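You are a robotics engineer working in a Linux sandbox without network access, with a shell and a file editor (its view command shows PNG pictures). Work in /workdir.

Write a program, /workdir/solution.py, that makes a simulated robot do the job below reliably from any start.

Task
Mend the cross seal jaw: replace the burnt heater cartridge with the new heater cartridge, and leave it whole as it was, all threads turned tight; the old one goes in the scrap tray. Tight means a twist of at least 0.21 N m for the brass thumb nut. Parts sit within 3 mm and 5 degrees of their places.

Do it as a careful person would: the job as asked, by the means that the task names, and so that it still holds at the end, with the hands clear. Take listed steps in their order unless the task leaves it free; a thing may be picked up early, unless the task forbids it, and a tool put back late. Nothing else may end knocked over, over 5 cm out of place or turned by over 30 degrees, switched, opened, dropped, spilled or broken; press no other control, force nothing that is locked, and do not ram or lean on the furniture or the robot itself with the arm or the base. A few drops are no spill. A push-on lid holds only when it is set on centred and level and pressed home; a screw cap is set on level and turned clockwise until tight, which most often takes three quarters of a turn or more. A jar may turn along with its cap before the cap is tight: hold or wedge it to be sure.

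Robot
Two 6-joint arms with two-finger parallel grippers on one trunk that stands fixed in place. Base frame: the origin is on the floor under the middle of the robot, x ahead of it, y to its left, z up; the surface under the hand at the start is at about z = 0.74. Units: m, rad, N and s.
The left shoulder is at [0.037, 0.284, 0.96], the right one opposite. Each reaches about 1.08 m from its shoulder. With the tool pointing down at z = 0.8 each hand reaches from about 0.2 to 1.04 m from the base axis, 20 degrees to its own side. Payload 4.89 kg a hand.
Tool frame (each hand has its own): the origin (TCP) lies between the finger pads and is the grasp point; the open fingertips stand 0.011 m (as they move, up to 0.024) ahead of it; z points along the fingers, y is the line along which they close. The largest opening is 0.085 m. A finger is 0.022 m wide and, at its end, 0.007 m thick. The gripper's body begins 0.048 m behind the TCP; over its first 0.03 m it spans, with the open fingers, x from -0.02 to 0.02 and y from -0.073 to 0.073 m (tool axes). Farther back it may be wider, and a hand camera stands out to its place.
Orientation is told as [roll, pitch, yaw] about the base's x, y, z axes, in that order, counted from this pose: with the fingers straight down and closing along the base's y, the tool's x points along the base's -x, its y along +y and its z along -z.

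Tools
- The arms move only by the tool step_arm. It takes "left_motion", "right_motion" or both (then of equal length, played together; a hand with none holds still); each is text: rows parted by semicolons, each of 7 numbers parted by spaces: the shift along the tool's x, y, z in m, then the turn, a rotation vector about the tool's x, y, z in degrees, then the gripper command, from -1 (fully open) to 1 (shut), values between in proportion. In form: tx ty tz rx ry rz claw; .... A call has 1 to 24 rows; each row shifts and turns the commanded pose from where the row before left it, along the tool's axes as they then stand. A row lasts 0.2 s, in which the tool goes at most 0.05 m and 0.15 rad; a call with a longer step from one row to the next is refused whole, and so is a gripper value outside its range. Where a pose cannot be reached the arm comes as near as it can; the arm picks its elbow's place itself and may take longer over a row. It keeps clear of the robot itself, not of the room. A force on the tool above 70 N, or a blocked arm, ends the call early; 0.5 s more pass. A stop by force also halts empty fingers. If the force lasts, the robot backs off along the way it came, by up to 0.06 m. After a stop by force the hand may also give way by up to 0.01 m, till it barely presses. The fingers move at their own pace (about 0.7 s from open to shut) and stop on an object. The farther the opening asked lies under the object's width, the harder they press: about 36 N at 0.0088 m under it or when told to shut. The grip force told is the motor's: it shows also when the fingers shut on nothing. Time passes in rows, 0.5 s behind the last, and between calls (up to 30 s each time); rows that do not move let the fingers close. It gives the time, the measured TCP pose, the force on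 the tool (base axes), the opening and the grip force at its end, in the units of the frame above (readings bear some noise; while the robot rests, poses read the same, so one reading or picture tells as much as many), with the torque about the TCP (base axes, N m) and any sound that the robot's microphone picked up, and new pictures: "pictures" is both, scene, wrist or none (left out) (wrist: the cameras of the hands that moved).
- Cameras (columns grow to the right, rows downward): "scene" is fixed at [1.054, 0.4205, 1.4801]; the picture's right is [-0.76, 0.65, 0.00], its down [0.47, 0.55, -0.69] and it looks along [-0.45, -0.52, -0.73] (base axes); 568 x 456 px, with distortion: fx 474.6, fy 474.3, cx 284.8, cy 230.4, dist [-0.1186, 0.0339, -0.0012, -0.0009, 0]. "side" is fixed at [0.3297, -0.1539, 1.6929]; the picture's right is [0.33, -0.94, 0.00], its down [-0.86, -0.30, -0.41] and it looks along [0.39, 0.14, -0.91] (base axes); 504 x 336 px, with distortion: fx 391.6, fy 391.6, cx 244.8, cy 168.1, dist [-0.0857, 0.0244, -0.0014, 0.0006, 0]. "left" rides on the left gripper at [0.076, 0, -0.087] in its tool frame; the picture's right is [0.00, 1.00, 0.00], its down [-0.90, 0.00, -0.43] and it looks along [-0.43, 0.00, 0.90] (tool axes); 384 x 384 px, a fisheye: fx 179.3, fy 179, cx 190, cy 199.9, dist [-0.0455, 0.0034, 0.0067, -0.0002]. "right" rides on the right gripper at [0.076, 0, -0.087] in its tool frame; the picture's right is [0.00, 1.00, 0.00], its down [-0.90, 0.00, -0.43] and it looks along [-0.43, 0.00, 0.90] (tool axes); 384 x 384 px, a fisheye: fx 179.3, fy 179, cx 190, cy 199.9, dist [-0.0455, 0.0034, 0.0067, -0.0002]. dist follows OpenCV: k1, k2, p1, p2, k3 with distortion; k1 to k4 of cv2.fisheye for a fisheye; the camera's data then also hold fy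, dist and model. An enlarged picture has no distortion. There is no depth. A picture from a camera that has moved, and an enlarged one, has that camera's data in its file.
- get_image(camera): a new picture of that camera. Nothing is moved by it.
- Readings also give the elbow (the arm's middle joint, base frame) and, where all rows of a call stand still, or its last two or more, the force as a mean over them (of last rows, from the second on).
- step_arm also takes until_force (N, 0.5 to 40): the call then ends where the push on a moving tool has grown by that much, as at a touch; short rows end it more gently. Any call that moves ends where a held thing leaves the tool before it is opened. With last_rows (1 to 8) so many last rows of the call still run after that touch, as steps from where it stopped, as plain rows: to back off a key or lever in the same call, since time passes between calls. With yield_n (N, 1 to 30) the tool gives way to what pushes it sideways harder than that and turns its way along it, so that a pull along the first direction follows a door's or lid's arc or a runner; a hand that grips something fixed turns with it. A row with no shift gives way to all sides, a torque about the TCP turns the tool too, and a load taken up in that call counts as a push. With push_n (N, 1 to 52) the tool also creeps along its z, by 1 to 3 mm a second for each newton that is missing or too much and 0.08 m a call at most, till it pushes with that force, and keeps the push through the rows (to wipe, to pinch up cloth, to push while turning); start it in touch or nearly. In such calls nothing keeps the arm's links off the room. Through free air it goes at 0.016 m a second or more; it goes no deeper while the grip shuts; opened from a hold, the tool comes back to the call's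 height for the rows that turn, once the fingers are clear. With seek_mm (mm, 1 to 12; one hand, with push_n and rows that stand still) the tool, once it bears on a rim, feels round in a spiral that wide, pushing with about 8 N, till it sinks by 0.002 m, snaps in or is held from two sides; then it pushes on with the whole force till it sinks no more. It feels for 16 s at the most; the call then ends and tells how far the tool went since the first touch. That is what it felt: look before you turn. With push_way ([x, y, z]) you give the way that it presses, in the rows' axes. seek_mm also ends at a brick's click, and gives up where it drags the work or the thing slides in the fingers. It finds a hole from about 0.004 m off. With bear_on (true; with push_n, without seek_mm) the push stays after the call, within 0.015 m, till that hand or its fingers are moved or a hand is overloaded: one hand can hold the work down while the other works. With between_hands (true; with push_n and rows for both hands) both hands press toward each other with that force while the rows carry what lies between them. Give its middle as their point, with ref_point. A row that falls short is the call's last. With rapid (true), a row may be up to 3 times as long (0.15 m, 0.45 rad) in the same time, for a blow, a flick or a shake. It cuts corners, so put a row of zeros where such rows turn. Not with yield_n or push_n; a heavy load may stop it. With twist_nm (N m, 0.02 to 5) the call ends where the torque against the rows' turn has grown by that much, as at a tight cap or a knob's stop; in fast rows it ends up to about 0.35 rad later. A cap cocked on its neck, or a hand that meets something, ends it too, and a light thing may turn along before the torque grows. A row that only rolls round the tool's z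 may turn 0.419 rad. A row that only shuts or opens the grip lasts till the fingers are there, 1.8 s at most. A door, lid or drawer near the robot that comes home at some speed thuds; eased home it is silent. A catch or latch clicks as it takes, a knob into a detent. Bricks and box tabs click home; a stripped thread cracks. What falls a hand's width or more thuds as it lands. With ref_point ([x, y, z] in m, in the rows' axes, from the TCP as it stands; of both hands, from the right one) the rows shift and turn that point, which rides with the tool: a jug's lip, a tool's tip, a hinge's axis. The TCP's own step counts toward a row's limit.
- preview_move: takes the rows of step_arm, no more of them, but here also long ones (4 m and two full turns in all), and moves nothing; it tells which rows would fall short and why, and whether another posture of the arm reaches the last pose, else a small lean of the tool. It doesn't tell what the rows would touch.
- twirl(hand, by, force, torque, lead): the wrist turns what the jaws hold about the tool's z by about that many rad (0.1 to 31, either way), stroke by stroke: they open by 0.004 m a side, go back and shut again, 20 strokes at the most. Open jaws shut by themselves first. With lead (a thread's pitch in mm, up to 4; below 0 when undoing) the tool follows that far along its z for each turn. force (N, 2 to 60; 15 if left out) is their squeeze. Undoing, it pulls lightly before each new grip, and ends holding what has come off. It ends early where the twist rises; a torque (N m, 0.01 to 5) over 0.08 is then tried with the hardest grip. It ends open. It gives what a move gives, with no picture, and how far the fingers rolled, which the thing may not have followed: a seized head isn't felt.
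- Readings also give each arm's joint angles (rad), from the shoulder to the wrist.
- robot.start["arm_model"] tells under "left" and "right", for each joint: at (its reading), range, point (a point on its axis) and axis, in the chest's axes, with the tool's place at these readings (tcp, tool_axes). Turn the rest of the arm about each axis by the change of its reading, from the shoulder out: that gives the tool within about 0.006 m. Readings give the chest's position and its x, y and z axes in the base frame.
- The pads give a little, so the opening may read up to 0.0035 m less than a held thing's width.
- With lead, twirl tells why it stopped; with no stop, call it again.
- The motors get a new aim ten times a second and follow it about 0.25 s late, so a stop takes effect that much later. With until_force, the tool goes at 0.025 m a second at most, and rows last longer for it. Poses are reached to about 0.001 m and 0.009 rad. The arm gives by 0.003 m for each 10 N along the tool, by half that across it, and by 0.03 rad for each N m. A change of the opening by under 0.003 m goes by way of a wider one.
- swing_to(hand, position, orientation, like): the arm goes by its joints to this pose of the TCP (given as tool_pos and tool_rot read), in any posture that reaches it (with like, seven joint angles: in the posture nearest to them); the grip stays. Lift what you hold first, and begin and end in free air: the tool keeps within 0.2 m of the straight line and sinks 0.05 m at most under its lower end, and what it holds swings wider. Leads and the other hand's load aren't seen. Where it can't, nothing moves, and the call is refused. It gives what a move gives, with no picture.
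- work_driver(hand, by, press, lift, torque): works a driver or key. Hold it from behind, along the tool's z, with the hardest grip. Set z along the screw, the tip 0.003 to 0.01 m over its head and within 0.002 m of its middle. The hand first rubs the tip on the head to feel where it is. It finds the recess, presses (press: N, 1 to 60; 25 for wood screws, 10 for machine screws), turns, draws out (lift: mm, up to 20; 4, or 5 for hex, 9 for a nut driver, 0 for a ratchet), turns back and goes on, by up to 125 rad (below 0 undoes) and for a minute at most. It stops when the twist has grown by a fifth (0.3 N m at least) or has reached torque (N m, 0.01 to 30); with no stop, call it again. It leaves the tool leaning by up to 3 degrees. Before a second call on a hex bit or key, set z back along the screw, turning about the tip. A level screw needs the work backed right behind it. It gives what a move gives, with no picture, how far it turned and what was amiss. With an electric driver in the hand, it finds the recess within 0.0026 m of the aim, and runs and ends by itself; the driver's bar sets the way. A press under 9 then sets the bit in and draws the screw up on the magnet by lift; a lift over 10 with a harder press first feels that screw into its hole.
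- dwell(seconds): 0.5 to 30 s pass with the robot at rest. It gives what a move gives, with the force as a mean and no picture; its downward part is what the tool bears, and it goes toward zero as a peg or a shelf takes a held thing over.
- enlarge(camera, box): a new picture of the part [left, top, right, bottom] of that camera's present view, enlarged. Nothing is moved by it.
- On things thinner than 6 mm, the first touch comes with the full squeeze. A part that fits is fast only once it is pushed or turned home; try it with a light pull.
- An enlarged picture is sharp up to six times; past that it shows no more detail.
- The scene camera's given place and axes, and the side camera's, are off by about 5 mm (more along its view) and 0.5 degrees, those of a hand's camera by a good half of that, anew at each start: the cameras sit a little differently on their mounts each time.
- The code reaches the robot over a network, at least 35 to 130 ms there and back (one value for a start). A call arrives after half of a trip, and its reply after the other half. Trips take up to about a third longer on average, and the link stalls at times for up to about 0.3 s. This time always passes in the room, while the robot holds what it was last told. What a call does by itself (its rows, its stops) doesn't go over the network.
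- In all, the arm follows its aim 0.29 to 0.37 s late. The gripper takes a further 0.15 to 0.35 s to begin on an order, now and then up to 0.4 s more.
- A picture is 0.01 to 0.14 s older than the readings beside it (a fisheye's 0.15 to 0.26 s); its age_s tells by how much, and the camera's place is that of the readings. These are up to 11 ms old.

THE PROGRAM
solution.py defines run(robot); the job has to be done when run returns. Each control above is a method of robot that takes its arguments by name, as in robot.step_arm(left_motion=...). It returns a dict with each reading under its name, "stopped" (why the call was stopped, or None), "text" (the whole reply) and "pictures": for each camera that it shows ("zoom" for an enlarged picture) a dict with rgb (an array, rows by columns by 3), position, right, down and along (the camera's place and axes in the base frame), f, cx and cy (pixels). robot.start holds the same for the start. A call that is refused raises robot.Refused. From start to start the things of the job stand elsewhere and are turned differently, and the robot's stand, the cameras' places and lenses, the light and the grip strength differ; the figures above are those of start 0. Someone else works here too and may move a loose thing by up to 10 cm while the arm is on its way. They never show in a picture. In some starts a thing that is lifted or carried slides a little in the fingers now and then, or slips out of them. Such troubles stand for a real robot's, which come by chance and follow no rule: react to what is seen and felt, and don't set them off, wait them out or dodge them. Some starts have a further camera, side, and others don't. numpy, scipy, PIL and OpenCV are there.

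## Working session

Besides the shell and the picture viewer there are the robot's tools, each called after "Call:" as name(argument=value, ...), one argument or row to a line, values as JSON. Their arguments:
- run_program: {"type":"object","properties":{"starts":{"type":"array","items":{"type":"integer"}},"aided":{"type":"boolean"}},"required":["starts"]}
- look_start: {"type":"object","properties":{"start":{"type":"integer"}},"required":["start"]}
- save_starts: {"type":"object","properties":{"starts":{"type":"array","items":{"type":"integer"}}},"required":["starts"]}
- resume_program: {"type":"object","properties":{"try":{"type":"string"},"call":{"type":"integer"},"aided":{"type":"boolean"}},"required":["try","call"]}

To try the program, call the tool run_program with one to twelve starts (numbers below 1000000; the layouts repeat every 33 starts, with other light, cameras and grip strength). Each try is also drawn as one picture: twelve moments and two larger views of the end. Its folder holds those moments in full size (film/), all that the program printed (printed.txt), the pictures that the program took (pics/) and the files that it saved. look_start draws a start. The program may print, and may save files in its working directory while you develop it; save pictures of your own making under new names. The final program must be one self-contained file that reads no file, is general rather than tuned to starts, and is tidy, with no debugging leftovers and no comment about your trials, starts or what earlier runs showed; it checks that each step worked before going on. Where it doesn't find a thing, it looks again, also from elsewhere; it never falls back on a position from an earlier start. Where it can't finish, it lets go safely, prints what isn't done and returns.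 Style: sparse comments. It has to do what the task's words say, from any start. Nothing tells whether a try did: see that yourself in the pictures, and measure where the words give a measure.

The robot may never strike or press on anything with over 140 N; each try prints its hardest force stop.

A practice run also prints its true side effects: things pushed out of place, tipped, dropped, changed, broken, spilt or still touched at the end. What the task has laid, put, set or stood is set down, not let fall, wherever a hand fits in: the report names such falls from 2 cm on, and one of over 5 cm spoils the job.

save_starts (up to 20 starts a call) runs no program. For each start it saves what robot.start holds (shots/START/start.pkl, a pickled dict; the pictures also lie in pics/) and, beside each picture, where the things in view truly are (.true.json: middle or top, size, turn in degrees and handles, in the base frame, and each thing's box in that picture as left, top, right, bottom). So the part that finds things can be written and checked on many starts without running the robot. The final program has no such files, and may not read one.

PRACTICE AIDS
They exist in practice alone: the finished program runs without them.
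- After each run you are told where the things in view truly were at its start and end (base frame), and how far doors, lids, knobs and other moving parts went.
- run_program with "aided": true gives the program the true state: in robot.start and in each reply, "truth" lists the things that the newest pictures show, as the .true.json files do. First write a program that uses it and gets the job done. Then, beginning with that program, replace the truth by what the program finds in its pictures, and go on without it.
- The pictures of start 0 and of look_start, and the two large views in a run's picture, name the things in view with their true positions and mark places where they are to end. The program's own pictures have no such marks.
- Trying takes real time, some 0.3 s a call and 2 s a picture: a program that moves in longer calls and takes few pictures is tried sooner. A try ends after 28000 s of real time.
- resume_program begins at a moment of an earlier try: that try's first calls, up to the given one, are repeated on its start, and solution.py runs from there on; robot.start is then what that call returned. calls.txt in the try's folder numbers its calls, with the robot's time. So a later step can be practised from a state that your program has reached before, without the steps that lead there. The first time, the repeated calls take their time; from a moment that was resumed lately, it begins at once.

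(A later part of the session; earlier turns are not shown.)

View /workdir/view/a.png

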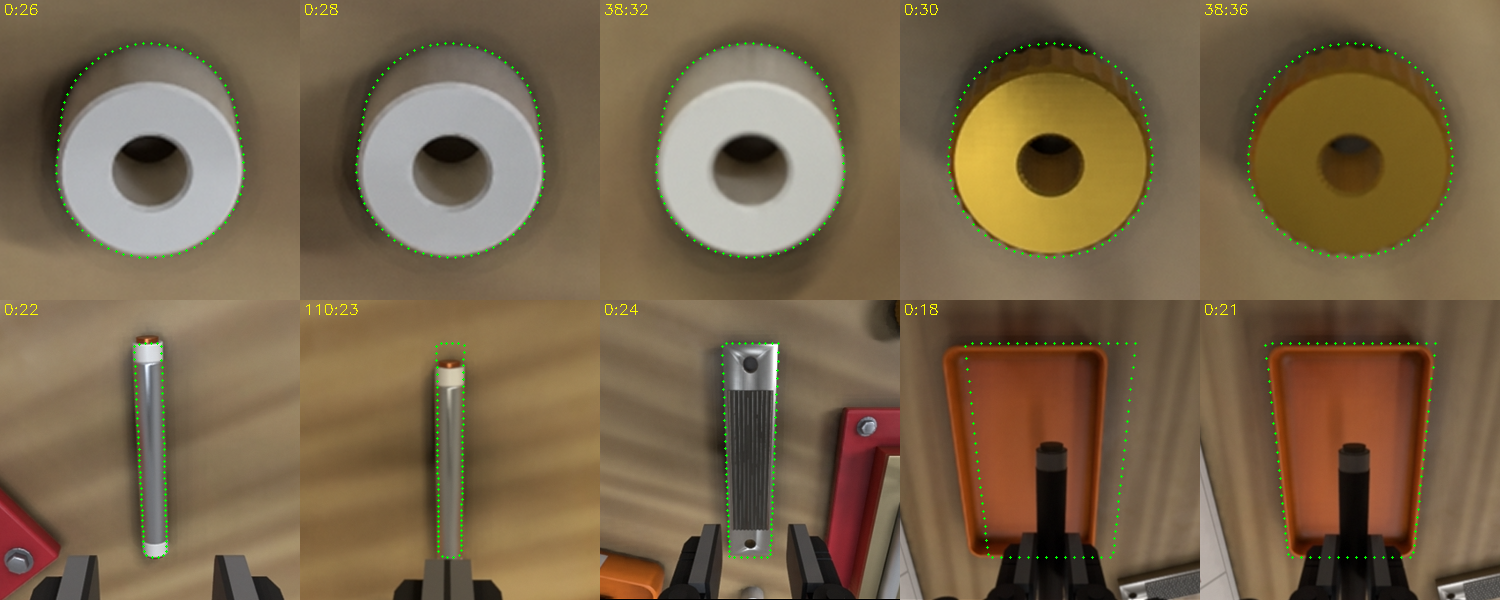

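```bash
cd /workdir && cat dev/main.py | sed -n 1,420p
```

```text
"""Replaces the heater cartridge of a cross seal jaw.

A pose is x, y, z, yaw in the base frame, with z at the thing's underside.
"""
from collections import namedtuple

import cv2
import numpy as np
from scipy import ndimage
from scipy.spatial.transform import Rotation as Rot

TABLE = 0.74
HOVER = TABLE + 0.13
CAMERA = np.array([0.076, 0, -0.087])
DOWN = np.diag([-1.0, 1.0, -1.0])
TIP = 0.0239
STUD = 0.068
STUD_TOP = 0.08
THREAD = 0.0082
PITCH = 0.00125
STROKE = 5.9
TWIST = 0.35
CELL = 0.005
GRID = np.stack(np.meshgrid(np.arange(0.35, 1.1, CELL), np.arange(-0.45, 0.65, CELL), [TABLE], indexing='ij'), -1)[:, :, 0]
VANTAGES = [(0.70, 0.12, 1.06), (0.82, 0.20, 1.05), (0.72, -0.08, 1.05), (0.76, 0.38, 1.05), (0.56, 0.15, 1.05)]

norm = np.linalg.norm


class Failed(Exception):
    """The job cannot go on."""


class Retry(Exception):
    """A step went wrong and may be begun again."""


def rz(angle):
    return Rot.from_rotvec([0, 0, angle]).as_matrix()


def nearest(angle, to=0.0, period=np.pi):
    return to + (angle - to + period / 2) % period - period / 2


def placed(points, pose):
    return points @ rz(pose[3]).T + pose[:3]


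def box(length, width, low, high):
    return np.array([[x * length / 2, y * width / 2, z] for x in (-1, 1) for y in (-1, 1) for z in (low, high)])


def drum(radius, low, high):
    t = np.linspace(0, 2 * np.pi, 40, endpoint=False)
    return np.vstack([np.c_[radius * np.cos(t), radius * np.sin(t), np.full(40, z)] for z in (low, high)])


def roller(radius, length):
    return drum(radius, -length / 2, length / 2)[:, ::-1] + [0, 0, radius]


# body is the convex shape seen in that colour; grip is the TCP's height over the underside
Kind = namedtuple('Kind', 'colour body length width height grip')
JAW = Kind('red', box(0.22, 0.09, 0.0012, 0.0108), 0.22, 0.09, 0.012, 0.046)
TRAY = Kind('orange', box(0.178, 0.118, 0.031, 0.031), 0.18, 0.12, 0.032, None)
NUT = Kind('brass', drum(0.0148, 0.006, 0.017), 0.03, 0.03, 0.017, 0.026)
BUSH = Kind('grey', drum(0.011, 0.0005, 0.0155), 0.022, 0.022, 0.016, 0.0265)
BAR = Kind('grey', box(0.16, 0.034, 0.0135, 0.014), 0.16, 0.034, 0.017, 0.0265)
NEW = Kind('grey', roller(0.0054, 0.0945) + [0, 0, 0.0006], 0.1, 0.012, 0.012, 0.0285)
BURNT = Kind('dark', roller(0.0058, 0.08), 0.1, 0.012, 0.012, 0.0285)


class Thing:
    def __init__(self, name, kind, home=None, fitted=False):
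        self.name, self.kind, self.fitted = name, kind, fitted
        self.home = None if home is None else np.array(home)
        self.pose = None

    def distance(self, points):
        """From the thing's footprint."""
        local = np.abs((points - self.pose[:3]) @ rz(self.pose[3]))[..., :2]
        return norm(np.maximum(local - [self.kind.length / 2, self.kind.width / 2], 0), axis=-1)


# Seeing

class View:
    def __init__(self, pic, hand):
        self.pic, self.pos, self.rot, self.width = pic, hand.pos, hand.rot, hand.width
        self.rgb = pic['rgb'].astype(np.float32) + 4
        self.set_mount(hand.mount)
        if hand.wood is None:
            hand.wood = np.median(self.rgb[60:220, 100:280], (0, 1))
        tint = np.log(self.rgb / hand.wood)
        table = np.ptp(tint, axis=-1) < 0.15
        self.wood = np.median(self.rgb[table], 0) if table.mean() > 0.1 else hand.wood

    def set_mount(self, mount):
        self.calibrated = mount.any()
        self.eye = self.pos + self.rot @ (CAMERA + mount[:3])
        self.axes = Rot.from_rotvec(self.rot @ mount[3:]).apply([self.pic[k] for k in ('right', 'down', 'along')])

    def pixels(self, points):
        pic = self.pic
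        x, y, z = np.moveaxis((points - self.eye) @ self.axes.T, -1, 0)
        if pic.get('model') == 'fisheye':
            r = np.hypot(x, y) + 1e-9
            t = np.arctan2(r, z)
            k = t * np.polyval([*pic['dist'][::-1], 1], t * t) / r
        else:
            k = 1 / np.maximum(z, 1e-3)
        return np.stack([pic['f'] * k * x + pic['cx'], pic.get('fy', pic['f']) * k * y + pic['cy']], -1)

    def sees(self, points):
        """Which points lie in the picture and not behind the fingers."""
        uv = self.pixels(points)
        ok = ((uv > 2) & (uv < np.array(self.rgb.shape[1::-1]) - 3)).all(-1)
        if self.pic.get('model') == 'fisheye':
            ok &= np.hypot(uv[..., 0] - self.pic['cx'], uv[..., 1] - self.pic['cy']) < 0.97 * self.pic['f']
        eye = (self.eye - self.pos) @ self.rot
        x, y, z = np.moveaxis((points - self.eye) @ self.rot, -1, 0)
        x = np.minimum(x, -1e-9)
        enter = (0.0125 - eye[0]) / x
        leave = np.minimum(np.minimum((-0.012 - eye[0]) / x, 1), (0.025 - eye[2]) / np.maximum(z, 1e-9))
        depth = eye[2] + enter * z
        between = (np.abs(eye[1] + leave * y) < self.width / 2 - 0.001) & (depth > -0.025)
        return ok & ((enter > 1) | (depth > 0.026) | between)

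    def likeness(self, colour):
        """About 1 where a pixel has that colour and 0 on the table."""
        r, g, b = np.moveaxis(self.rgb / self.wood, -1, 0)
        red, yellow, grey = (r - g) / (r + g) / 0.25, (g - b) / (g + b) / 0.22, (b - r) / (b + r) / 0.19
        dark = (0.8 - (r + g + b) / 3) / 0.4
        value = {'red': red - np.maximum(yellow, 0),
                 'orange': np.minimum(red * 1.5, yellow * 1.5),
                 'brass': yellow - np.maximum(2 * red - 0.8, 0),
                 'grey': grey,
                 'dark': dark,
                 'any': np.max([red, yellow, grey], 0)}[colour]
        return np.clip(value, -0.2, 1.2)

    @staticmethod
    def sample(image, uv):
        uv = uv.astype(np.float32)
        return cv2.remap(image, uv[..., 0], uv[..., 1], cv2.INTER_LINEAR, borderMode=cv2.BORDER_REPLICATE)


def outline(view, body, pose):
    """Points of a convex body along its outline in the picture, and the outward directions there."""
    uv = view.pixels(placed(body, pose))
    hull = cv2.convexHull(uv.astype(np.float32), returnPoints=False)[:, 0]
    after = np.roll(hull, -1)
    side = uv[after] - uv[hull]
    length = norm(side, axis=1) + 1e-9
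    end = np.cumsum(length)
    at = np.linspace(0, end[-1], 160, endpoint=False)
    i = np.searchsorted(end, at)
    back = ((end[i] - at) / length[i])[:, None]
    return back * body[hull[i]] + (1 - back) * body[after[i]], side[i][:, ::-1] * [1, -1] / length[i, None]


def behind_jaw(points, eye):
    """Which points of the plate the parts above it may hide, in the jaw's frame."""
    hit = np.zeros(len(points), bool)
    for z in np.arange(0.014, 0.09, 0.006):
        x, y, _ = np.abs(points + (eye - points) * ((z - points[:, 2]) / (eye[2] - points[:, 2]))[:, None]).T
        hit |= (x < 0.09) & (y < 0.023) if z < 0.055 else np.hypot(x - STUD, y) < 0.018
    return hit


class Edges:
    """Where a thing's colour ends in a picture, searched within span of its expected outline."""

    def __init__(self, view, kind, pose, span):
        points, normal = outline(view, kind.body, pose)
        seen = view.sees(placed(points, pose))
        if kind is JAW:
            seen &= ~behind_jaw(points, (view.eye - pose[:3]) @ rz(pose[3]))
        uv = view.pixels(placed(points, pose))
        scale = view.pic['f'] / ((pose[:3] - view.eye) @ view.axes[2])
        reach = np.clip(span * scale, 2.5, 60)
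        steps = np.arange(-reach - 2, reach + 2.01, 0.5)
        across = view.sample(view.likeness(kind.colour), uv[:, None] + normal[:, None] * steps[:, None])
        fall = -ndimage.gaussian_filter1d(across, 2.0, axis=1, order=1, mode='nearest')
        best = 4 + np.argmax(fall[:, 4:-4] * (1 - 0.4 * (steps[4:-4] / reach) ** 2), 1)
        a, b, c = (fall[np.arange(len(best)), best + k] for k in (-1, 0, 1))
        shift = steps[best] + np.clip(0.25 * (c - a) / np.maximum(2 * b - a - c, 1e-6), -0.5, 0.5)
        good = seen & (b > 0.035)
        self.view, self.expected = view, max(seen.sum(), 60)
        self.points, self.found, self.normal = points[good], (uv + normal * shift[:, None])[good], normal[good] / scale

    def miss(self, pose):
        return ((self.view.pixels(placed(self.points, pose)) - self.found) * self.normal).sum(1)

    def quality(self, pose, within):
        return (np.abs(self.miss(pose)) < within).sum() / self.expected


def solve(residual, x, scale, spread):
    """Robust Gauss-Newton; spread is how far from zero each unknown is expected to lie."""
    prior = (0.001 / np.array(spread)) ** 2
    for _ in range(4):
        r = residual(x)
        jac = np.stack([residual(x + d) - r for d in np.eye(len(x)) * 1e-5], 1) / 1e-5
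        weighed = jac.T / (1 + (r / scale) ** 2)
        x = x - np.linalg.solve(weighed @ jac + np.diag(prior), weighed @ r + prior * x)
    return x


def fit(view, kind, pose):
    """Lays the thing's outline on the picture: gives its pose and the share of the outline that fits."""
    turn = 1e-6 if kind.length == kind.width else 1
    z, height = pose[2], 1e-7 if view.calibrated or kind.width < 0.05 else 0.003
    for span in (0.008, 0.005, 0.003, 0.002):
        found = Edges(view, kind, pose, span)
        pose = pose + solve(lambda x: found.miss(pose + x), np.zeros(4), span / 3, [0.02, 0.02, height, turn])
    return np.array([*pose[:2], z, pose[3]]), found.quality(pose, 0.002 if kind is TRAY else 0.0012)


def calibrate(views, pose):
    """How the camera sits on its mount, from several views of the jaw's plate."""
    def misses(x):
        for view in views:
            view.set_mount(x[4:])
        return np.concatenate([edges.miss(pose + x[:4]) for edges in found])

    x = np.zeros(10)
    for span in (0.008, 0.005, 0.003, 0.002, 0.002):
        found = [Edges(view, JAW, pose + x[:4], span) for view in views]
        x = solve(misses, x, span / 4, [1, 1, 1e-7, 1] + [0.003] * 3 + [0.005] * 3)
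    misses(x)
    return x[4:], pose + x[:4], min(edges.quality(pose + x[:4], 0.0007) for edges in found)


def candidates(view, kind, centre, half):
    """Places where a patch of the thing's shape and colour stands out, as (score, pose)."""
    cell = 0.004 if kind.width > 0.05 else 0.0025
    t = np.arange(-half, half, cell)
    grid = np.stack(np.meshgrid(centre[0] + t, centre[1] + t, [TABLE + 0.7 * kind.height], indexing='ij'), -1)[:, :, 0]
    uv, seen = view.pixels(grid), view.sees(grid).astype(np.float32)
    own, other, grey = (np.clip(view.sample(view.likeness(c), uv), 0, 1) * seen for c in (kind.colour, 'any', 'grey'))
    around = np.maximum(own, (1 if kind is JAW else 0.5) * other) + 0.3 * (1 - seen)

    def mean(image, mask):
        return cv2.filter2D(image, -1, (mask / mask.sum()).astype(np.float32), borderType=cv2.BORDER_CONSTANT)

    n = int((np.hypot(kind.length, kind.width) / 2 + 0.02) / cell)
    x, y = np.mgrid[-n:n + 1, -n:n + 1] * cell
    is_round = kind.length == kind.width
    gap = 0.008 if kind.width > 0.05 else 0.003
    best, angle = np.zeros_like(own), np.zeros_like(own)
    for yaw in [0] if is_round else np.radians(np.arange(-90, 90, 6)):
        u, v = x * np.cos(yaw) + y * np.sin(yaw), y * np.cos(yaw) - x * np.sin(yaw)
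        along, aside = np.abs(u) - kind.length / 2, np.abs(v) - kind.width / 2
        out = np.hypot(u, v) - kind.width / 2 if is_round else np.maximum(along, aside)
        rim = (out > gap) & (out < gap + 0.008)
        inside = mean(own, (out < 0) & (out > -0.02))
        ends = along > aside
        sides = [mean(around, rim & part) for part in (ends & (u > 0), ends & (u < 0), ~ends & (v > 0), ~ends & (v < 0))]
        score = inside - 0.5 * np.max(sides, 0) - 0.5 * np.mean(sides, 0)
        angle[score > best] = yaw
        best = np.maximum(best, score)
    best *= mean(grey + 0.7 * (1 - seen), np.ones((int(0.1 / cell),) * 2)) < 0.55
    peaks = np.argwhere((best == ndimage.maximum_filter(best, int(max(0.03, kind.length / 2) / cell))) & (best > 0.2))
    return [(best[i, j], np.array([*grid[i, j, :2], TABLE, angle[i, j]])) for i, j in peaks]


# Moving

class Hand:
    def __init__(self, robot, side):
        self.robot, self.side = robot, side
        self.sign = 1 if side == 'left' else -1
        self.base = np.array([0.06, 0.42 * self.sign])
        self.mount, self.wood, self.lens = np.zeros(6), None, None
        self.held, self.offset, self.claw, self.yaw = None, np.zeros(3), -1.0, 0.0
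        self.read(robot.start)
        self.take_measured()

    def read(self, reply):
        self.pos = np.array(reply[self.side + '_tool_pos'])
        self.rot = Rot.from_euler('xyz', reply[self.side + '_tool_rot']).as_matrix() @ DOWN
        self.force = np.array(reply.get(self.side + '_mean force', reply[self.side + '_ft_force']))
        self.width = reply[self.side + '_width']
        self.wrist = reply[self.side + '_joint angles'][-1]
        self.stopped = reply.get('stopped') or ''

    def measured_yaw(self, near):
        return nearest(np.arctan2(-self.rot[0, 1], self.rot[1, 1]), near, 2 * np.pi)

    def take_measured(self):
        self.aim, self.axes, self.yaw = self.pos.copy(), self.rot.copy(), self.measured_yaw(self.yaw)

    def radius(self, point):
        return norm(np.asarray(point)[..., :2] - self.base, axis=-1)

    def within_reach(self, point):
        point = np.array(point, float)
        limit = np.hypot(np.sqrt(0.812 ** 2 - (point[2] - 0.718) ** 2) + 0.1, 0.134)
        point[:2] = self.base + (point[:2] - self.base) * min(1, limit / self.radius(point))
        return point

    def play(self, rows, **options):
        text = ';'.join(' '.join('%.6f' % v for v in (*row, self.claw)) for row in rows)
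        self.read(self.robot.step_arm(**{self.side + '_motion': text}, **options))

    def go(self, point=None, yaw=None, step=0.04, turn=0.14, rest=0, lean=0.0, **options):
        """Moves in a straight line; False if the move was stopped on the way."""
        point = self.aim if point is None else self.within_reach(point)
        yaw = self.yaw if yaw is None else yaw
        if abs(yaw - self.yaw) > 0.6 and not lean:
            self.roll(yaw - self.yaw)
        tilt = rz(-self.yaw) @ self.axes
        bend = Rot.from_matrix(tilt.T @ DOWN @ Rot.from_rotvec([0, lean, 0]).as_matrix()).as_rotvec()
        count = int(np.ceil(max(1, norm(point - self.aim) / step, (abs(yaw - self.yaw) + norm(bend)) / turn)))
        shift, swing = (point - self.aim) / count, (yaw - self.yaw) / count
        for first in range(0, count, 20):
            rows, axes = [], self.axes
            for i in range(first + 1, min(first + 20, count) + 1):
                ahead = rz(self.yaw + swing * (i - first)) @ tilt @ Rot.from_rotvec(bend * i / count).as_matrix()
                rows.append([*shift @ axes, *Rot.from_matrix(axes.T @ ahead).as_rotvec(degrees=True)])
                axes = ahead
            done = len(rows)
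            self.play(rows + [[0] * 6] * (rest if first + 20 >= count else 0), **options)
            if self.stopped:
                done = np.clip((self.pos - self.aim) @ shift / max(shift @ shift, 1e-12), 0, done)
            self.aim, self.axes, self.yaw = self.aim + shift * done, axes, self.yaw + swing * done
            if 'measured' in self.stopped:
                self.take_measured()
            self.check_held()
            if self.stopped:
                return False
        return True

    def roll(self, angle, rise=0.0, **options):
        """Turns about the tool's axis, anticlockwise from above; False if stopped on the way."""
        count = int(np.ceil(max(abs(angle), 1e-3) / 0.41))
        wrist = self.wrist
        self.play([[0, 0, -rise, 0, 0, 0]] + [[0, 0, 0, 0, 0, -np.degrees(angle / count)]] * count, **options)
        if self.stopped:
            angle = self.measured_yaw(self.yaw + self.sign * (self.wrist - wrist)) - self.yaw
        self.aim, self.axes, self.yaw = self.aim + [0, 0, rise], self.axes @ rz(-angle), self.yaw + angle
        if 'measured' in self.stopped:
            self.take_measured()
        self.check_held()
        return not self.stopped

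    def wind(self, wrist):
        self.roll(self.sign * (wrist - self.wrist))

    def rise(self, by, **options):
        return self.go(self.aim + [0, 0, by], **options)

    def settle(self, point, **options):
        """Goes to a point and takes out what the arm misses it by."""
        point = self.within_reach(point)
        if not self.go(point, **options):
            return False
        for _ in range(3):
            miss, slew = self.pos - point, self.measured_yaw(self.yaw) - self.yaw
            if norm(miss[:2]) < 0.0006 and abs(miss[2]) < 0.001 and abs(slew) < 0.008:
                break
            self.aim, self.axes = self.aim + 0.7 * miss, rz(0.7 * slew) @ self.axes
            self.go(point, lean=options.get('lean', 0.0))
        return True

    def touch(self, z, force=4):
        """Sinks toward z; True if it met something before."""
        return not self.go([*self.aim[:2], z], step=0.005, until_force=force)

    def bear(self, depth=0.002):
        self.go([*self.aim[:2], self.pos[2] - depth], rest=2)

    def fingers(self, opening):
        self.claw = 1 - 2 * min(opening, 0.085) / 0.085
        self.play([[0] * 6])
        if 'measured' in self.stopped:
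            self.take_measured()

    def let_go(self):
        self.held = None
        self.fingers(self.width + 0.016)

    def check_held(self):
        if self.held and self.width < self.grasped - 0.004:
            thing, self.held = self.held, None
            thing.pose = np.array([*self.pos[:2], TABLE, self.yaw])
            raise Retry('the %s slipped out of the fingers' % thing.name)

    def travel(self, point, yaw=None, **options):
        """Goes to a point over the table by way of a safe height."""
        if self.aim[2] < HOVER - 0.005:
            self.go([*self.aim[:2], HOVER])
        if not self.go(point, yaw, **options):
            raise Retry('the way of the %s hand was blocked' % self.side)

    def withdraw(self):
        if self.aim[2] < TABLE + 0.2:
            self.go([*self.aim[:2], TABLE + 0.2])
        self.go([0.48, 0.36 * self.sign, 1.05], 0)

    def picture(self):
        self.lens = View(self.robot.get_image(camera=self.side)['pictures'][self.side], self)
        return self.lens

    def closeup(self, centre, radius):
        lens = self.lens or self.picture()
        points = (centre + drum(radius, 0, 0.02) - self.pos) @ self.rot @ lens.rot.T + lens.pos
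        uv = lens.pixels(points)
        half = min(max(np.ptp(uv, axis=0).max() / 2, 32), 130)
        middle = np.clip((uv.min(0) + uv.max(0)) / 2, half, 383 - half)
        reply = self.robot.enlarge(camera=self.side, box=[int(v) for v in (*middle - half, *middle + half)])
        return View(reply['pictures']['zoom'], self)


class Job:
    def __init__(self, robot):
        self.robot = robot
        self.left, self.right = Hand(robot, 'left'), Hand(robot, 'right')
```

```bash
cd /workdir && cat dev/main.py | sed -n '420,900p'
```

```text
        self.left, self.right = Hand(robot, 'left'), Hand(robot, 'right')
        self.jaw, self.tray = Thing('jaw', JAW), Thing('scrap tray', TRAY)
        self.new = Thing('new cartridge', NEW, (0, 0, 0.032))
        self.burnt = Thing('burnt cartridge', BURNT, (0, 0, 0.032), True)
        self.bar = Thing('crimp bar', BAR, (0, 0, 0.036), True)
        self.bushes = [Thing('ceramic bush', BUSH, (x, 0, 0.05), True) for x in (-STUD, STUD)]
        self.nuts = [Thing('thumb nut', NUT, (x, 0, 0.066), True) for x in (-STUD, STUD)]
        self.things = [self.jaw, self.tray, self.new, self.burnt, self.bar, *self.bushes, *self.nuts]
        self.table = np.zeros(GRID.shape[:2], bool)
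        self.stood = None

    # Finding

    def lying(self, but):
        return [t for t in self.things if t is not but and t.pose is not None and not t.fitted]

    def overlook(self, hand, point):
        hand.travel(point, 0, rest=2)
        view = hand.picture()
        other = ndimage.uniform_filter(view.sample(view.likeness('any'), view.pixels(GRID)), 2)
        self.table |= view.sees(GRID) & (other < 0.45)
        return view

    def spot(self, view, thing, tried=()):
        """The likeliest place of a thing in a wide picture."""
        last = thing.pose
        found = candidates(view, thing.kind, view.pos, 0.45)
        taken = [t for t in self.lying(thing) if t.kind.colour == thing.kind.colour]
        ranked = [(score - (0 if last is None else norm(pose[:2] - last[:2])), pose) for score, pose in found
                  if all(norm(pose[:2] - old[:2]) > 0.015 for old in tried)
                  and all(t.distance(pose[:3]) > 0.004 for t in taken)]
        if ranked:
            pose = max(ranked, key=lambda item: item[0])[1]
            pose[3] = nearest(pose[3], 0 if last is None else last[3])
            return pose

    def inspect(self, hand, thing, pose, over=None):
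        """Measures a thing from close above; None if it isn't there."""
        kind = thing.kind
        if abs(pose[3]) > 1.9:
            pose = np.r_[pose[:3], nearest(pose[3])]
        point = pose[:3] if over is None else placed(over, pose)
        hand.travel([*point[:2], HOVER + (0.05 if kind is TRAY else 0)], pose[3], rest=2)
        view = hand.closeup(pose[:3], np.hypot(kind.length, kind.width) / 2 + 0.02)
        pose, quality = fit(view, kind, pose)
        if quality > 0.6:
            return pose

    def search(self, hand, thing):
        tried = []
        places = [] if thing.pose is None else [(*thing.pose[:2], 1.0)]
        places += [(x, y if hand is self.left else y - 0.3, z) for x, y, z in VANTAGES]
        for place in places:
            view = self.overlook(hand, place)
            for _ in range(2):
                guess = self.spot(view, thing, tried)
                if guess is None:
                    break
                pose = self.inspect(hand, thing, guess)
                if pose is not None:
                    return pose
                tried.append(guess)
        raise Failed('the %s was not found' % thing.name)

    def look(self, hand, thing, over=None):
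        """Brings the hand over a thing and its pose up to date."""
        for _ in range(4):
            last = thing.pose
            pose = None if last is None else self.inspect(hand, thing, last, over)
            thing.pose = self.search(hand, thing) if pose is None else pose
            if pose is not None and norm(pose[:2] - last[:2]) < 0.006:
                return
        raise Failed('the %s could not be measured' % thing.name)

    def survey(self):
        self.right.withdraw()
        for place in VANTAGES[:2]:
            view = self.overlook(self.left, place)
            for thing in (self.jaw, self.tray, self.new):
                if thing.pose is None:
                    thing.pose = self.spot(view, thing)
        self.look(self.left, self.jaw)
        views = []
        for y, z, yaw in ((0, 0, 0), (0.09, 0.03, 0), (-0.09, 0.03, 0), (0, 0.1, 0), (0, 0.1, 1.6), (0, 0, 1.6), (0, 0, -1.6)):
            self.left.travel(self.jaw.pose[:3] + [0, y, HOVER - TABLE + z], yaw, rest=2)
            views.append(self.left.closeup(self.jaw.pose[:3], 0.13))
        mount, pose, quality = calibrate(views, self.jaw.pose)
        if quality < 0.6:
            raise Retry('the views of the jaw do not agree')
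        self.left.mount, self.jaw.pose = mount, pose

    def room(self, but):
        """How far each place on the table is from its edges and from other things."""
        table = self.table.copy()
        for thing in self.lying(None):
            table |= thing.distance(GRID) < 0.03
        table = ndimage.binary_fill_holes(table)
        edge = ndimage.distance_transform_edt(np.pad(table, 1))[1:-1, 1:-1] * CELL - 0.02
        return np.min([edge] + [t.distance(GRID) for t in self.lying(but)], 0)

    def free_place(self, thing, hands):
        room, best = self.room(thing), (np.inf, None)
        start = hands[0]
        cost = norm(GRID[..., :2] - start.pos[:2], axis=-1)
        for hand in hands:
            cost = cost + 20 * np.maximum(hand.radius(GRID) - 0.83, 0)
        for yaw in (nearest(start.yaw), -1.2, -0.6, 0, 0.6, 1.2):
            ends = np.linspace(-0.5, 0.5, 5)[:, None] * (thing.kind.length - thing.kind.width) * rz(yaw)[:2, 0] / CELL
            clear = np.min([ndimage.shift(room, end, order=0) for end in ends], 0)
            total = cost + 8 * np.maximum(0.06 - clear, 0) + 0.02 * abs(yaw - start.yaw)
            i = np.unravel_index(total.argmin(), total.shape)
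            if total[i] < best[0]:
                best = total[i], np.r_[GRID[i], yaw]
        return best[1]

    # Handling

    def close_on(self, hand, thing, z, width):
        """Comes down open from above and shuts on the thing."""
        point = np.array([*thing.pose[:2], z])
        hand.fingers(width + (0.014 if thing.fitted else 0.018))
        hand.go([*point[:2], min(hand.aim[2], HOVER)])
        if not hand.go(point + [0, 0, 0.028], step=0.02) or not hand.settle(point + [0, 0, 0.002], step=0.005, until_force=6):
            raise Retry('the fingers met something on the way to the %s' % thing.name)
        if thing is self.burnt and thing.fitted:
            hand.touch(z - 0.004, 3)
        else:
            hand.go(point)
        if norm(hand.pos[:2] - point[:2]) > 0.006:
            raise Failed('the %s is out of reach' % thing.name)
        hand.fingers(0)
        if abs(hand.width - width) > 0.004:
            hand.fingers(width + 0.018)
            raise Retry('the fingers missed the %s' % thing.name)
        hand.offset = (thing.pose[:3] - hand.pos) @ hand.rot * [1, 0, 1]

    def lift(self, hand, thing):
        hand.held, hand.grasped = thing, hand.width
        if thing.fitted:
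            for _ in range(8):
                if hand.go([*hand.aim[:2], TABLE + STUD_TOP + thing.kind.grip + 0.004], step=0.005, until_force=11):
                    break
                hand.go(hand.aim + np.r_[hand.force[:2], 0] * 0.00015, rest=2)
                if hand.force[2] < -16:
                    raise Failed('the %s is stuck' % thing.name)
            thing.fitted = False
        hand.go([*hand.aim[:2], HOVER], step=0.025)

    def is_fast(self, hand):
        """A light pull tells whether the gripped nut is on its thread."""
        back = hand.aim
        fast = not hand.rise(0.006, step=0.002, until_force=5)
        hand.go(back)
        return fast

    def unscrew(self, hand, nut):
        hand.wind(-STROKE / 2)
        self.close_on(hand, nut, nut.pose[2] + NUT.grip, NUT.width)
        for stroke in range(12):
            hand.roll(STROKE, PITCH * STROKE / (2 * np.pi))
            if (stroke + 1) * PITCH * STROKE / (2 * np.pi) > THREAD and not self.is_fast(hand):
                return
            self.regrip(hand, -STROKE / 2)
        raise Failed('a thumb nut does not come off')

    def regrip(self, hand, wrist):
        hand.fingers(NUT.width + 0.01)
        hand.wind(wrist)
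        hand.fingers(0)
        if abs(hand.width - NUT.width) > 0.004:
            raise Retry('the fingers missed the thumb nut')

    def fetch(self, hand, thing):
        """Ends with the thing in the hand, at the height for carrying."""
        if thing.fitted:
            self.look(hand, self.jaw, thing.home)
            thing.pose = np.r_[placed(thing.home, self.jaw.pose), self.jaw.pose[3]]
        else:
            self.look(hand, thing)
        if thing.fitted and thing.kind is NUT:
            self.unscrew(hand, thing)
        else:
            hand.go(yaw=thing.pose[3])
            grip = 0.026 if thing is self.burnt and not thing.fitted else thing.kind.grip
            self.close_on(hand, thing, thing.pose[2] + grip, thing.kind.width)
        self.lift(hand, thing)

    def set_down(self, hand, pose):
        thing, z = hand.held, pose[2] + hand.held.kind.grip
        hand.travel([*pose[:2], HOVER], pose[3])
        hand.go([*pose[:2], z + 0.035])
        hand.touch(z - 0.008, 3)
        hand.bear(0.001)
        if hand.pos[2] > z + 0.012:
            self.table &= norm(GRID[..., :2] - pose[:2], axis=-1) > 0.03
            return False
        thing.pose = np.r_[(hand.pos + hand.rot @ hand.offset)[:2], pose[2:]]
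        hand.let_go()
        hand.go([*hand.aim[:2], HOVER])
        return True

    def park(self, hand, *others):
        if not any(self.set_down(hand, self.free_place(hand.held, (hand, *others))) for _ in range(4)):
            raise Failed('there is no free place for the %s' % hand.held.name)

    def sink(self, hand, z):
        """Lowers the held part to z, giving way to what guides it; False if it stands on something."""
        for _ in range(8):
            before = hand.pos[2]
            hand.touch(z - 0.002, 5)
            hand.bear(min(0.002, hand.pos[2] - z + 0.002))
            if hand.pos[2] < z + 0.0016:
                return True
            if before - hand.pos[2] < 0.0006 and norm(hand.force[:2]) < 2.5:
                break
            hand.go(hand.aim + np.r_[hand.force[:2], 0] * 0.00015)
        return False

    def insert(self, hand, thing, z, entry):
        """Feels the held part into its place on the jaw, where its underside is at z."""
        home = placed(thing.home, self.jaw.pose)
        aim = home - hand.rot @ hand.offset * [1, 1, 0]
        grip = hand.offset[2] if thing is self.new else thing.kind.grip
        hand.go([*aim[:2], min(hand.aim[2], TABLE + entry + grip + 0.018)], step=0.02)
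        for x, y in ((0, 0), (2, 0), (-2, 0), (0, 2), (0, -2), (4, 0), (-4, 0)):
            point = aim + hand.rot @ [x / 1000, y / 1000, 0]
            hand.settle([*point[:2], TABLE + entry + grip + 0.005], step=0.008)
            if self.sink(hand, TABLE + z + grip):
                return
            hand.go([*hand.aim[:2], TABLE + entry + grip + 0.006], step=0.006)
        raise Retry('the %s did not go into its place' % thing.name)

    def mount(self, hand):
        thing = hand.held
        self.look(hand, self.jaw, thing.home)
        hand.go(yaw=self.jaw.pose[3])
        if thing.kind is NUT:
            hand.wind(STROKE / 2)
            self.insert(hand, thing, thing.home[2] + THREAD, STUD_TOP)
            hand.roll(-STROKE, -PITCH * STROKE / (2 * np.pi))
            if not self.is_fast(hand):
                raise Retry('the thumb nut did not take the thread')
            hand.held, thing.fitted = None, True
            self.screw_down(hand)
        else:
            self.insert(hand, thing, thing.home[2], 0.036 if thing is self.new else STUD_TOP)
            hand.rise(0.0005)
            hand.let_go()
            thing.fitted = True
        hand.go([*hand.aim[:2], HOVER])

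    def screw_down(self, hand):
        for _ in range(8):
            self.regrip(hand, STROKE / 2)
            if not hand.roll(-STROKE, -PITCH * STROKE / (2 * np.pi), twist_nm=0.15):
                break
        for _ in range(4):
            hand.fingers(NUT.width + 0.01)
            hand.wind(0.5)
            hand.read(self.robot.twirl(hand=hand.side, by=2.0, force=40, torque=TWIST, lead=PITCH * 1000))
            hand.yaw += hand.sign * (hand.wrist - 0.5)
            hand.take_measured()
            if 'torque asked' in hand.stopped:
                return
        raise Failed('a thumb nut does not get tight')

    def height(self, hand, point, expected):
        """Feels how high the top of something is."""
        hand.travel([*point[:2], HOVER])
        hand.fingers(0)
        hand.touch(expected + TIP - 0.006, 3)
        hand.bear(0.0015)
        z = hand.pos[2] - TIP
        hand.go([*hand.aim[:2], HOVER])
        return z

    def drag(self, hand, target):
        self.look(hand, self.jaw)
        hand.go(yaw=self.jaw.pose[3])
        self.close_on(hand, self.jaw, TABLE + JAW.grip, 0.04)
        hand.go(hand.aim + np.r_[target - self.jaw.pose[:2], 0], step=0.006)
        self.jaw.pose[:2] = target
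        hand.let_go()

    def bring_near(self):
        """Slides the jaw toward the arm if a stud is at the end of its reach."""
        hand, jaw = self.left, self.jaw
        studs = placed(np.array([nut.home for nut in self.nuts]), jaw.pose)
        if hand.radius(studs).max() < 0.895:
            return
        room, near = self.room(jaw), GRID[..., :2] - jaw.pose[:2]
        moves = [m for m in near[norm(near, axis=-1) < 0.11][::3] if hand.radius(studs[:, :2] + m).max() < 0.885]
        if not moves:
            raise Failed('the jaw is out of reach')

        def cost(move):
            swept = np.min([jaw.distance(GRID - np.r_[move * k, 0]) for k in (0.5, 1)], 0) == 0
            return norm(move) + 4 * max(0.03 - room[swept].min(), 0)

        if self.stood is None:
            self.stood = jaw.pose[:2].copy()
        self.drag(hand, jaw.pose[:2] + min(moves, key=cost))

    # The steps

    def take_off(self, thing):
        self.fetch(self.left, thing)
        self.park(self.left)

    def put_on(self, thing):
        self.fetch(self.left, thing)
        self.mount(self.left)

    def scrap(self):
        hand = self.left
        if self.tray.pose is None:
            self.look(hand, self.tray)
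        if hand.radius(self.tray.pose) > 0.86:
            if self.burnt.fitted or self.right.radius(self.burnt.pose) > 0.88:
                self.right.withdraw()
                self.fetch(hand, self.burnt)
                self.park(hand, self.right)
            hand.withdraw()
            hand = self.right
        self.fetch(hand, self.burnt)
        self.look(hand, self.tray)
        if not self.set_down(hand, self.tray.pose + [0, 0, 0.004, 0]):
            raise Retry('the burnt cartridge did not reach the floor of the tray')
        self.right.withdraw()

    def put_back(self):
        if self.stood is not None:
            self.drag(self.left, self.stood)

    def free_hands(self):
        for hand in (self.left, self.right):
            if hand.held:
                try:
                    self.park(hand)
                except Retry as trouble:
                    print(trouble)
            if hand.aim[2] < HOVER - 0.005:
                hand.let_go()
                hand.go([*hand.aim[:2], HOVER])

    def attempt(self, step, *args):
        for _ in range(6):
            try:
                return step(*args)
            except Retry as trouble:
                print('%s; trying again' % trouble)
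                self.free_hands()
        raise Failed('it went wrong again and again')

    def steps(self):
        yield 'find the jaw', self.survey
        yield 'bring the jaw within reach', self.bring_near
        for thing in (*self.nuts, *self.bushes, self.bar):
            yield 'take off the ' + thing.name, self.take_off, thing
        yield 'put the burnt cartridge in the scrap tray', self.scrap
        for thing in (self.new, self.bar, *self.bushes, *self.nuts):
            yield 'fit the ' + thing.name, self.put_on, thing
        yield 'put the jaw back where it stood', self.put_back


def run(robot):
    job = Job(robot)
    steps = list(job.steps())
    try:
        while steps:
            job.attempt(*steps[0][1:])
            steps.pop(0)
        print('Done: the new cartridge is in, both nuts are tight, the burnt one is in the scrap tray.')
    except (Failed, robot.Refused) as trouble:
        print('Stopped: %s. Not done: %s.' % (trouble, '; '.join(step[0] for step in steps)))
    job.free_hands()
    job.right.withdraw()
    job.left.withdraw()
```

```bash
cd /workdir && cat dev/debug.py && cat dev/mk.sh dev/off.py dev/vs.py dev/crop.py && ls runs | tail -20
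```

```text
# ---- development hooks ----
import pickle, traceback
np.set_printoptions(precision=1, suppress=True, linewidth=220)
LOG = dict(views=[], fits=[])
NOW = dict(t=0, truth=[], reply={})
TRUE = {'jaw': 'jaw block', 'scrap tray': 'scrap tray', 'new cartridge': 'new heater', 'burnt cartridge': 'burnt heater', 'crimp bar': 'crimp bar', 'ceramic bush': 'bush', 'thumb nut': 'thumb nut'}
import builtins
FILE = open('log.txt', 'w')
def say(*a): builtins.print('%6.1f' % NOW['t'], *a, file=FILE, flush=True)
def print(*a): say('PRINT', *a); builtins.print(*[str(x)[:110] for x in a])
SEEN = {}
def watch(o, name):
    hands = [np.array(o[h + '_tool_pos']) for h in ('left', 'right') if h + '_tool_pos' in o]
    if not hands: return
    groups = {}
    for t in o.get('truth') or []:
        if 'centre' in t: groups.setdefault(t['name'], []).append(t)
    for n, ts in groups.items():
        old = SEEN.setdefault(n, [])
        for t in ts:
            c = np.array(t['centre'])
            if not old or (len(old) < 2 and ('nut' in n or 'bush' in n) and norm(old[0][0] - c) > 0.05): old.append([c, t['tilt'], t['yaw']]); continue
            k = min(old, key=lambda e: norm(e[0] - c)); d = min(norm(h - c) for h in hands)
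            if norm(k[0] - c) > 0.004 and (d > 0.035 or c[2] < 0.75 and k[0][2] < 0.75): say('   MOVED', n, k[0] * 1000, k[2], '->', c * 1000, t['yaw'], 'tilt', t['tilt'], 'hand at %.0f mm' % (d * 1000), name)
            k[:] = c, t['tilt'], t['yaw']
class Spy:
    def __init__(s, robot): s.r = robot; s.start = robot.start; s.Refused = robot.Refused
    def __getattr__(s, name):
        def call(**kw):
            o = getattr(s.r, name)(**kw)
            NOW.update(t=o.get('t', NOW['t']), truth=o.get('truth') or [], reply=o)
            st = o.get('stopped') or ''; watch(o, name)
            if st and 'as much as was asked' not in st and 'torque' not in st and 'on nothing' not in st: say('   STOP', st[:150])
            snd = [o[k] for k in o if 'sound' in k]
            if snd: say('   SOUND', snd)
            return o
        return call
def true_of(name, near):
    c = [t for t in NOW['truth'] if TRUE[name] in t['name'] and 'centre' in t]
    return min(c, key=lambda t: norm(np.array(t['centre'][:2]) - near[:2])) if c else None
def wrap(owner, name, after):
    f = getattr(owner, name)
    def g(*a, **k):
        r = f(*a, **k); after(r, *a, **k); return r
    setattr(owner, name, g)
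def _view(r, v, pic, hand):
    v.id = len(LOG['views'])
    LOG['views'].append(dict(pic=pic, pos=hand.pos, rot=hand.rot, width=hand.width, mount=hand.mount, wood=hand.wood, side=hand.side, truth=NOW['truth'], t=NOW['t'], held=hand.held and hand.held.name))
wrap(View, '__init__', _view)
_fit = fit
def fit(view, kind, pose, *a, **k):
    r = _fit(view, kind, pose, *a, **k); NOW['fit'] = r
    LOG['fits'].append(dict(view=view.id, kind=[n for n, v in globals().items() if v is kind and n.isupper()][:1], start=pose, result=r)); return r
_cal = calibrate
def calibrate(views, pose):
    r = _cal(views, pose); say('mount', r[0][:3] * 1000, r[0][3:] * 1000, 'q %.2f' % r[2]); return r
def _insp(r, job, hand, thing, pose, *a, **k):
    p, q = NOW['fit'][:2]; t = true_of(thing.name, p)
    e = '' if not t else 'err %s %.1f tilt %s' % (((p[:3] - t['centre']) * [1, 1, 0] @ hand.rot)[:2] * 1000, np.degrees(nearest(p[3] - np.radians(t['yaw']))) if thing.kind.length != thing.kind.width else 0, t['tilt'])
    say(' see v%d' % (len(LOG['views']) - 1), thing.name, '(%.3f %.3f %d)' % (p[0], p[1], np.degrees(p[3])), 'q %.2f' % q, 'moved %.1f' % (norm(p[:2] - pose[:2]) * 1000), e, '' if r is not None else 'REJECTED')
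wrap(Job, 'inspect', _insp)
def inhand(hand):
    th = hand.held; t = th and true_of(th.name, hand.pos)
    return '' if not t else 'in hand %s tilt %s' % ((np.array(t['centre']) - hand.pos) @ hand.rot * 1000, t['tilt'])
wrap(Job, 'lift', lambda r, job, hand, thing: say(' lifted', thing.name, 'w', hand.width, 'off', hand.offset * 1000, inhand(hand)))
wrap(Job, 'sink', lambda r, job, hand, z: say(' sink', r, 'dz %.1f' % ((hand.pos[2] - z) * 1000), 'F', hand.force, inhand(hand)))
wrap(Job, 'is_fast', lambda r, job, hand: say(' fast', r))
wrap(Job, 'set_down', lambda r, job, hand, pose: say(' down', r, '(%.3f %.3f)' % tuple(pose[:2])))
wrap(Job, 'screw_down', lambda r, job, hand, *a: say(' tight z %.4f' % hand.pos[2]))
wrap(Job, 'drag', lambda r, job, hand, target: say(' dragged', target * 1000))
_fingers = Hand.fingers
def fingers(hand, opening):
    _fingers(hand, opening)
    if opening == 0 and hand.pos[2] < 0.77: say(' shut', hand.side, hand.pos * 1000, hand.width, hand.force)
Hand.fingers = fingers
_go = Hand.go
def go(hand, *a, **k):
    r = _go(hand, *a, **k)
    th = hand.held; t = th and true_of(th.name, hand.pos)
    if t:
        rel = (np.array(t['centre']) - hand.pos) @ hand.rot * 1000
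        old = NOW.get('rel')
        if old and old[0] is th and (norm(rel - old[1]) > 2 or abs(t['tilt'] - old[2]) > 1): say('   SLID', th.name, old[1], '->', rel, 'tilt', t['tilt'], 'w', hand.width)
        NOW['rel'] = (th, rel, t['tilt'])
    elif not th: NOW['rel'] = None
    return r
Hand.go = go
_attempt = Job.attempt
def attempt(job, step, *a):
    say('==', step.__name__, *[t.name for t in a]); return _attempt(job, step, *a)
Job.attempt = attempt
_run = run
def run(robot):
    try: _run(Spy(robot))
    except Exception: builtins.print('CRASH', traceback.format_exc().strip().split('\n')[-1]); say(traceback.format_exc())
    finally:
        pickle.dump(LOG, open('log.pkl', 'wb'))
cd /workdir && cat dev/main.py dev/debug.py "$@" > solution.py
import sys,pickle,glob,types
sys.path.insert(0,'/workdir/dev')
from main import *
import main
np.set_printoptions(precision=2,suppress=True,linewidth=200)
def mk(d,wood=None,mount=None):
    h=types.SimpleNamespace(pos=d['pos'],rot=d['rot'],width=d['width'],mount=d.get('mount',np.zeros(6)) if mount is None else mount,wood=d.get('wood',wood))
    return View(d['pic'],h)
# contact sheet of logged views: vs.py run cols size ids...
from off import *
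L=pickle.load(open(glob.glob(f'runs/{sys.argv[1]}*/log.pkl')[0],'rb')); cols,size=int(sys.argv[2]),int(sys.argv[3])
ims=[]
for i in map(int,sys.argv[4:]):
    d=L['views'][i]; im=cv2.resize(d['pic']['rgb'],(size,size),interpolation=cv2.INTER_AREA if size<384 else cv2.INTER_CUBIC); v=mk(d)
    for f in L['fits']:
        if f['view']==i and f['kind']:
            k=getattr(main,f['kind'][0]); p=f['result'][0]; pts,_=outline(v,k.body,p)
            for u in v.pixels(placed(pts[::2],p)): cv2.circle(im,tuple(np.round((u+0.5)*size/384-0.5).astype(int).tolist()),0,(0,255,0),-1)
    cv2.putText(im,str(i),(3,14),0,0.5,(255,255,0),1); ims.append(im)
ims+=[ims[0]*0]*(-len(ims)%cols)
cv2.imwrite('view/a.png',np.vstack([np.hstack(ims[i:i+cols]) for i in range(0,len(ims),cols)])[...,::-1])
# crop.py size run:view ... enlarged around the fitted thing
from off import *
size=int(sys.argv[1]); ims=[]; C={}
for a in sys.argv[3:]:
    r,i=a.split(':'); i=int(i)
    L=C.setdefault(r,pickle.load(open(glob.glob(f'runs/{r}/log.pkl')[0],'rb'))); d=L['views'][i]; v=mk(d)
    f=[f for f in L['fits'] if f['view']==i][-1]; k=getattr(main,f['kind'][0]); p=f['result'][0]
    uv=v.pixels(placed(outline(v,k.body,p)[0],p)); c=(uv.max(0)+uv.min(0))/2; h=np.ptp(uv,axis=0).max()*0.7; s=size/2/h
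    im=cv2.warpAffine(d['pic']['rgb'],np.array([[s,0,size/2-s*c[0]],[0,s,size/2-s*c[1]]]),(size,size),flags=cv2.INTER_CUBIC)
    for u in (uv[::2]-c)*s+size/2: cv2.circle(im,tuple(np.round(u).astype(int).tolist()),1,(0,255,0),-1)
    cv2.putText(im,a[9:],(3,14),0,0.5,(255,255,0),1); ims.append(im)
cols=int(sys.argv[2]); ims+=[ims[0]*0]*(-len(ims)%cols)
cv2.imwrite('view/a.png',np.vstack([np.hstack(ims[i:i+cols]) for i in range(0,len(ims),cols)])[...,::-1])
015_start105
015_start107
015_start109
015_start110
015_start117
015_start119
016_start0
017_start0
018_start0
019_start0
020_start0
021_start0
022_start0
022_start110
022_start35
022_start38
023_start0
023_start110
023_start35
023_start38
```

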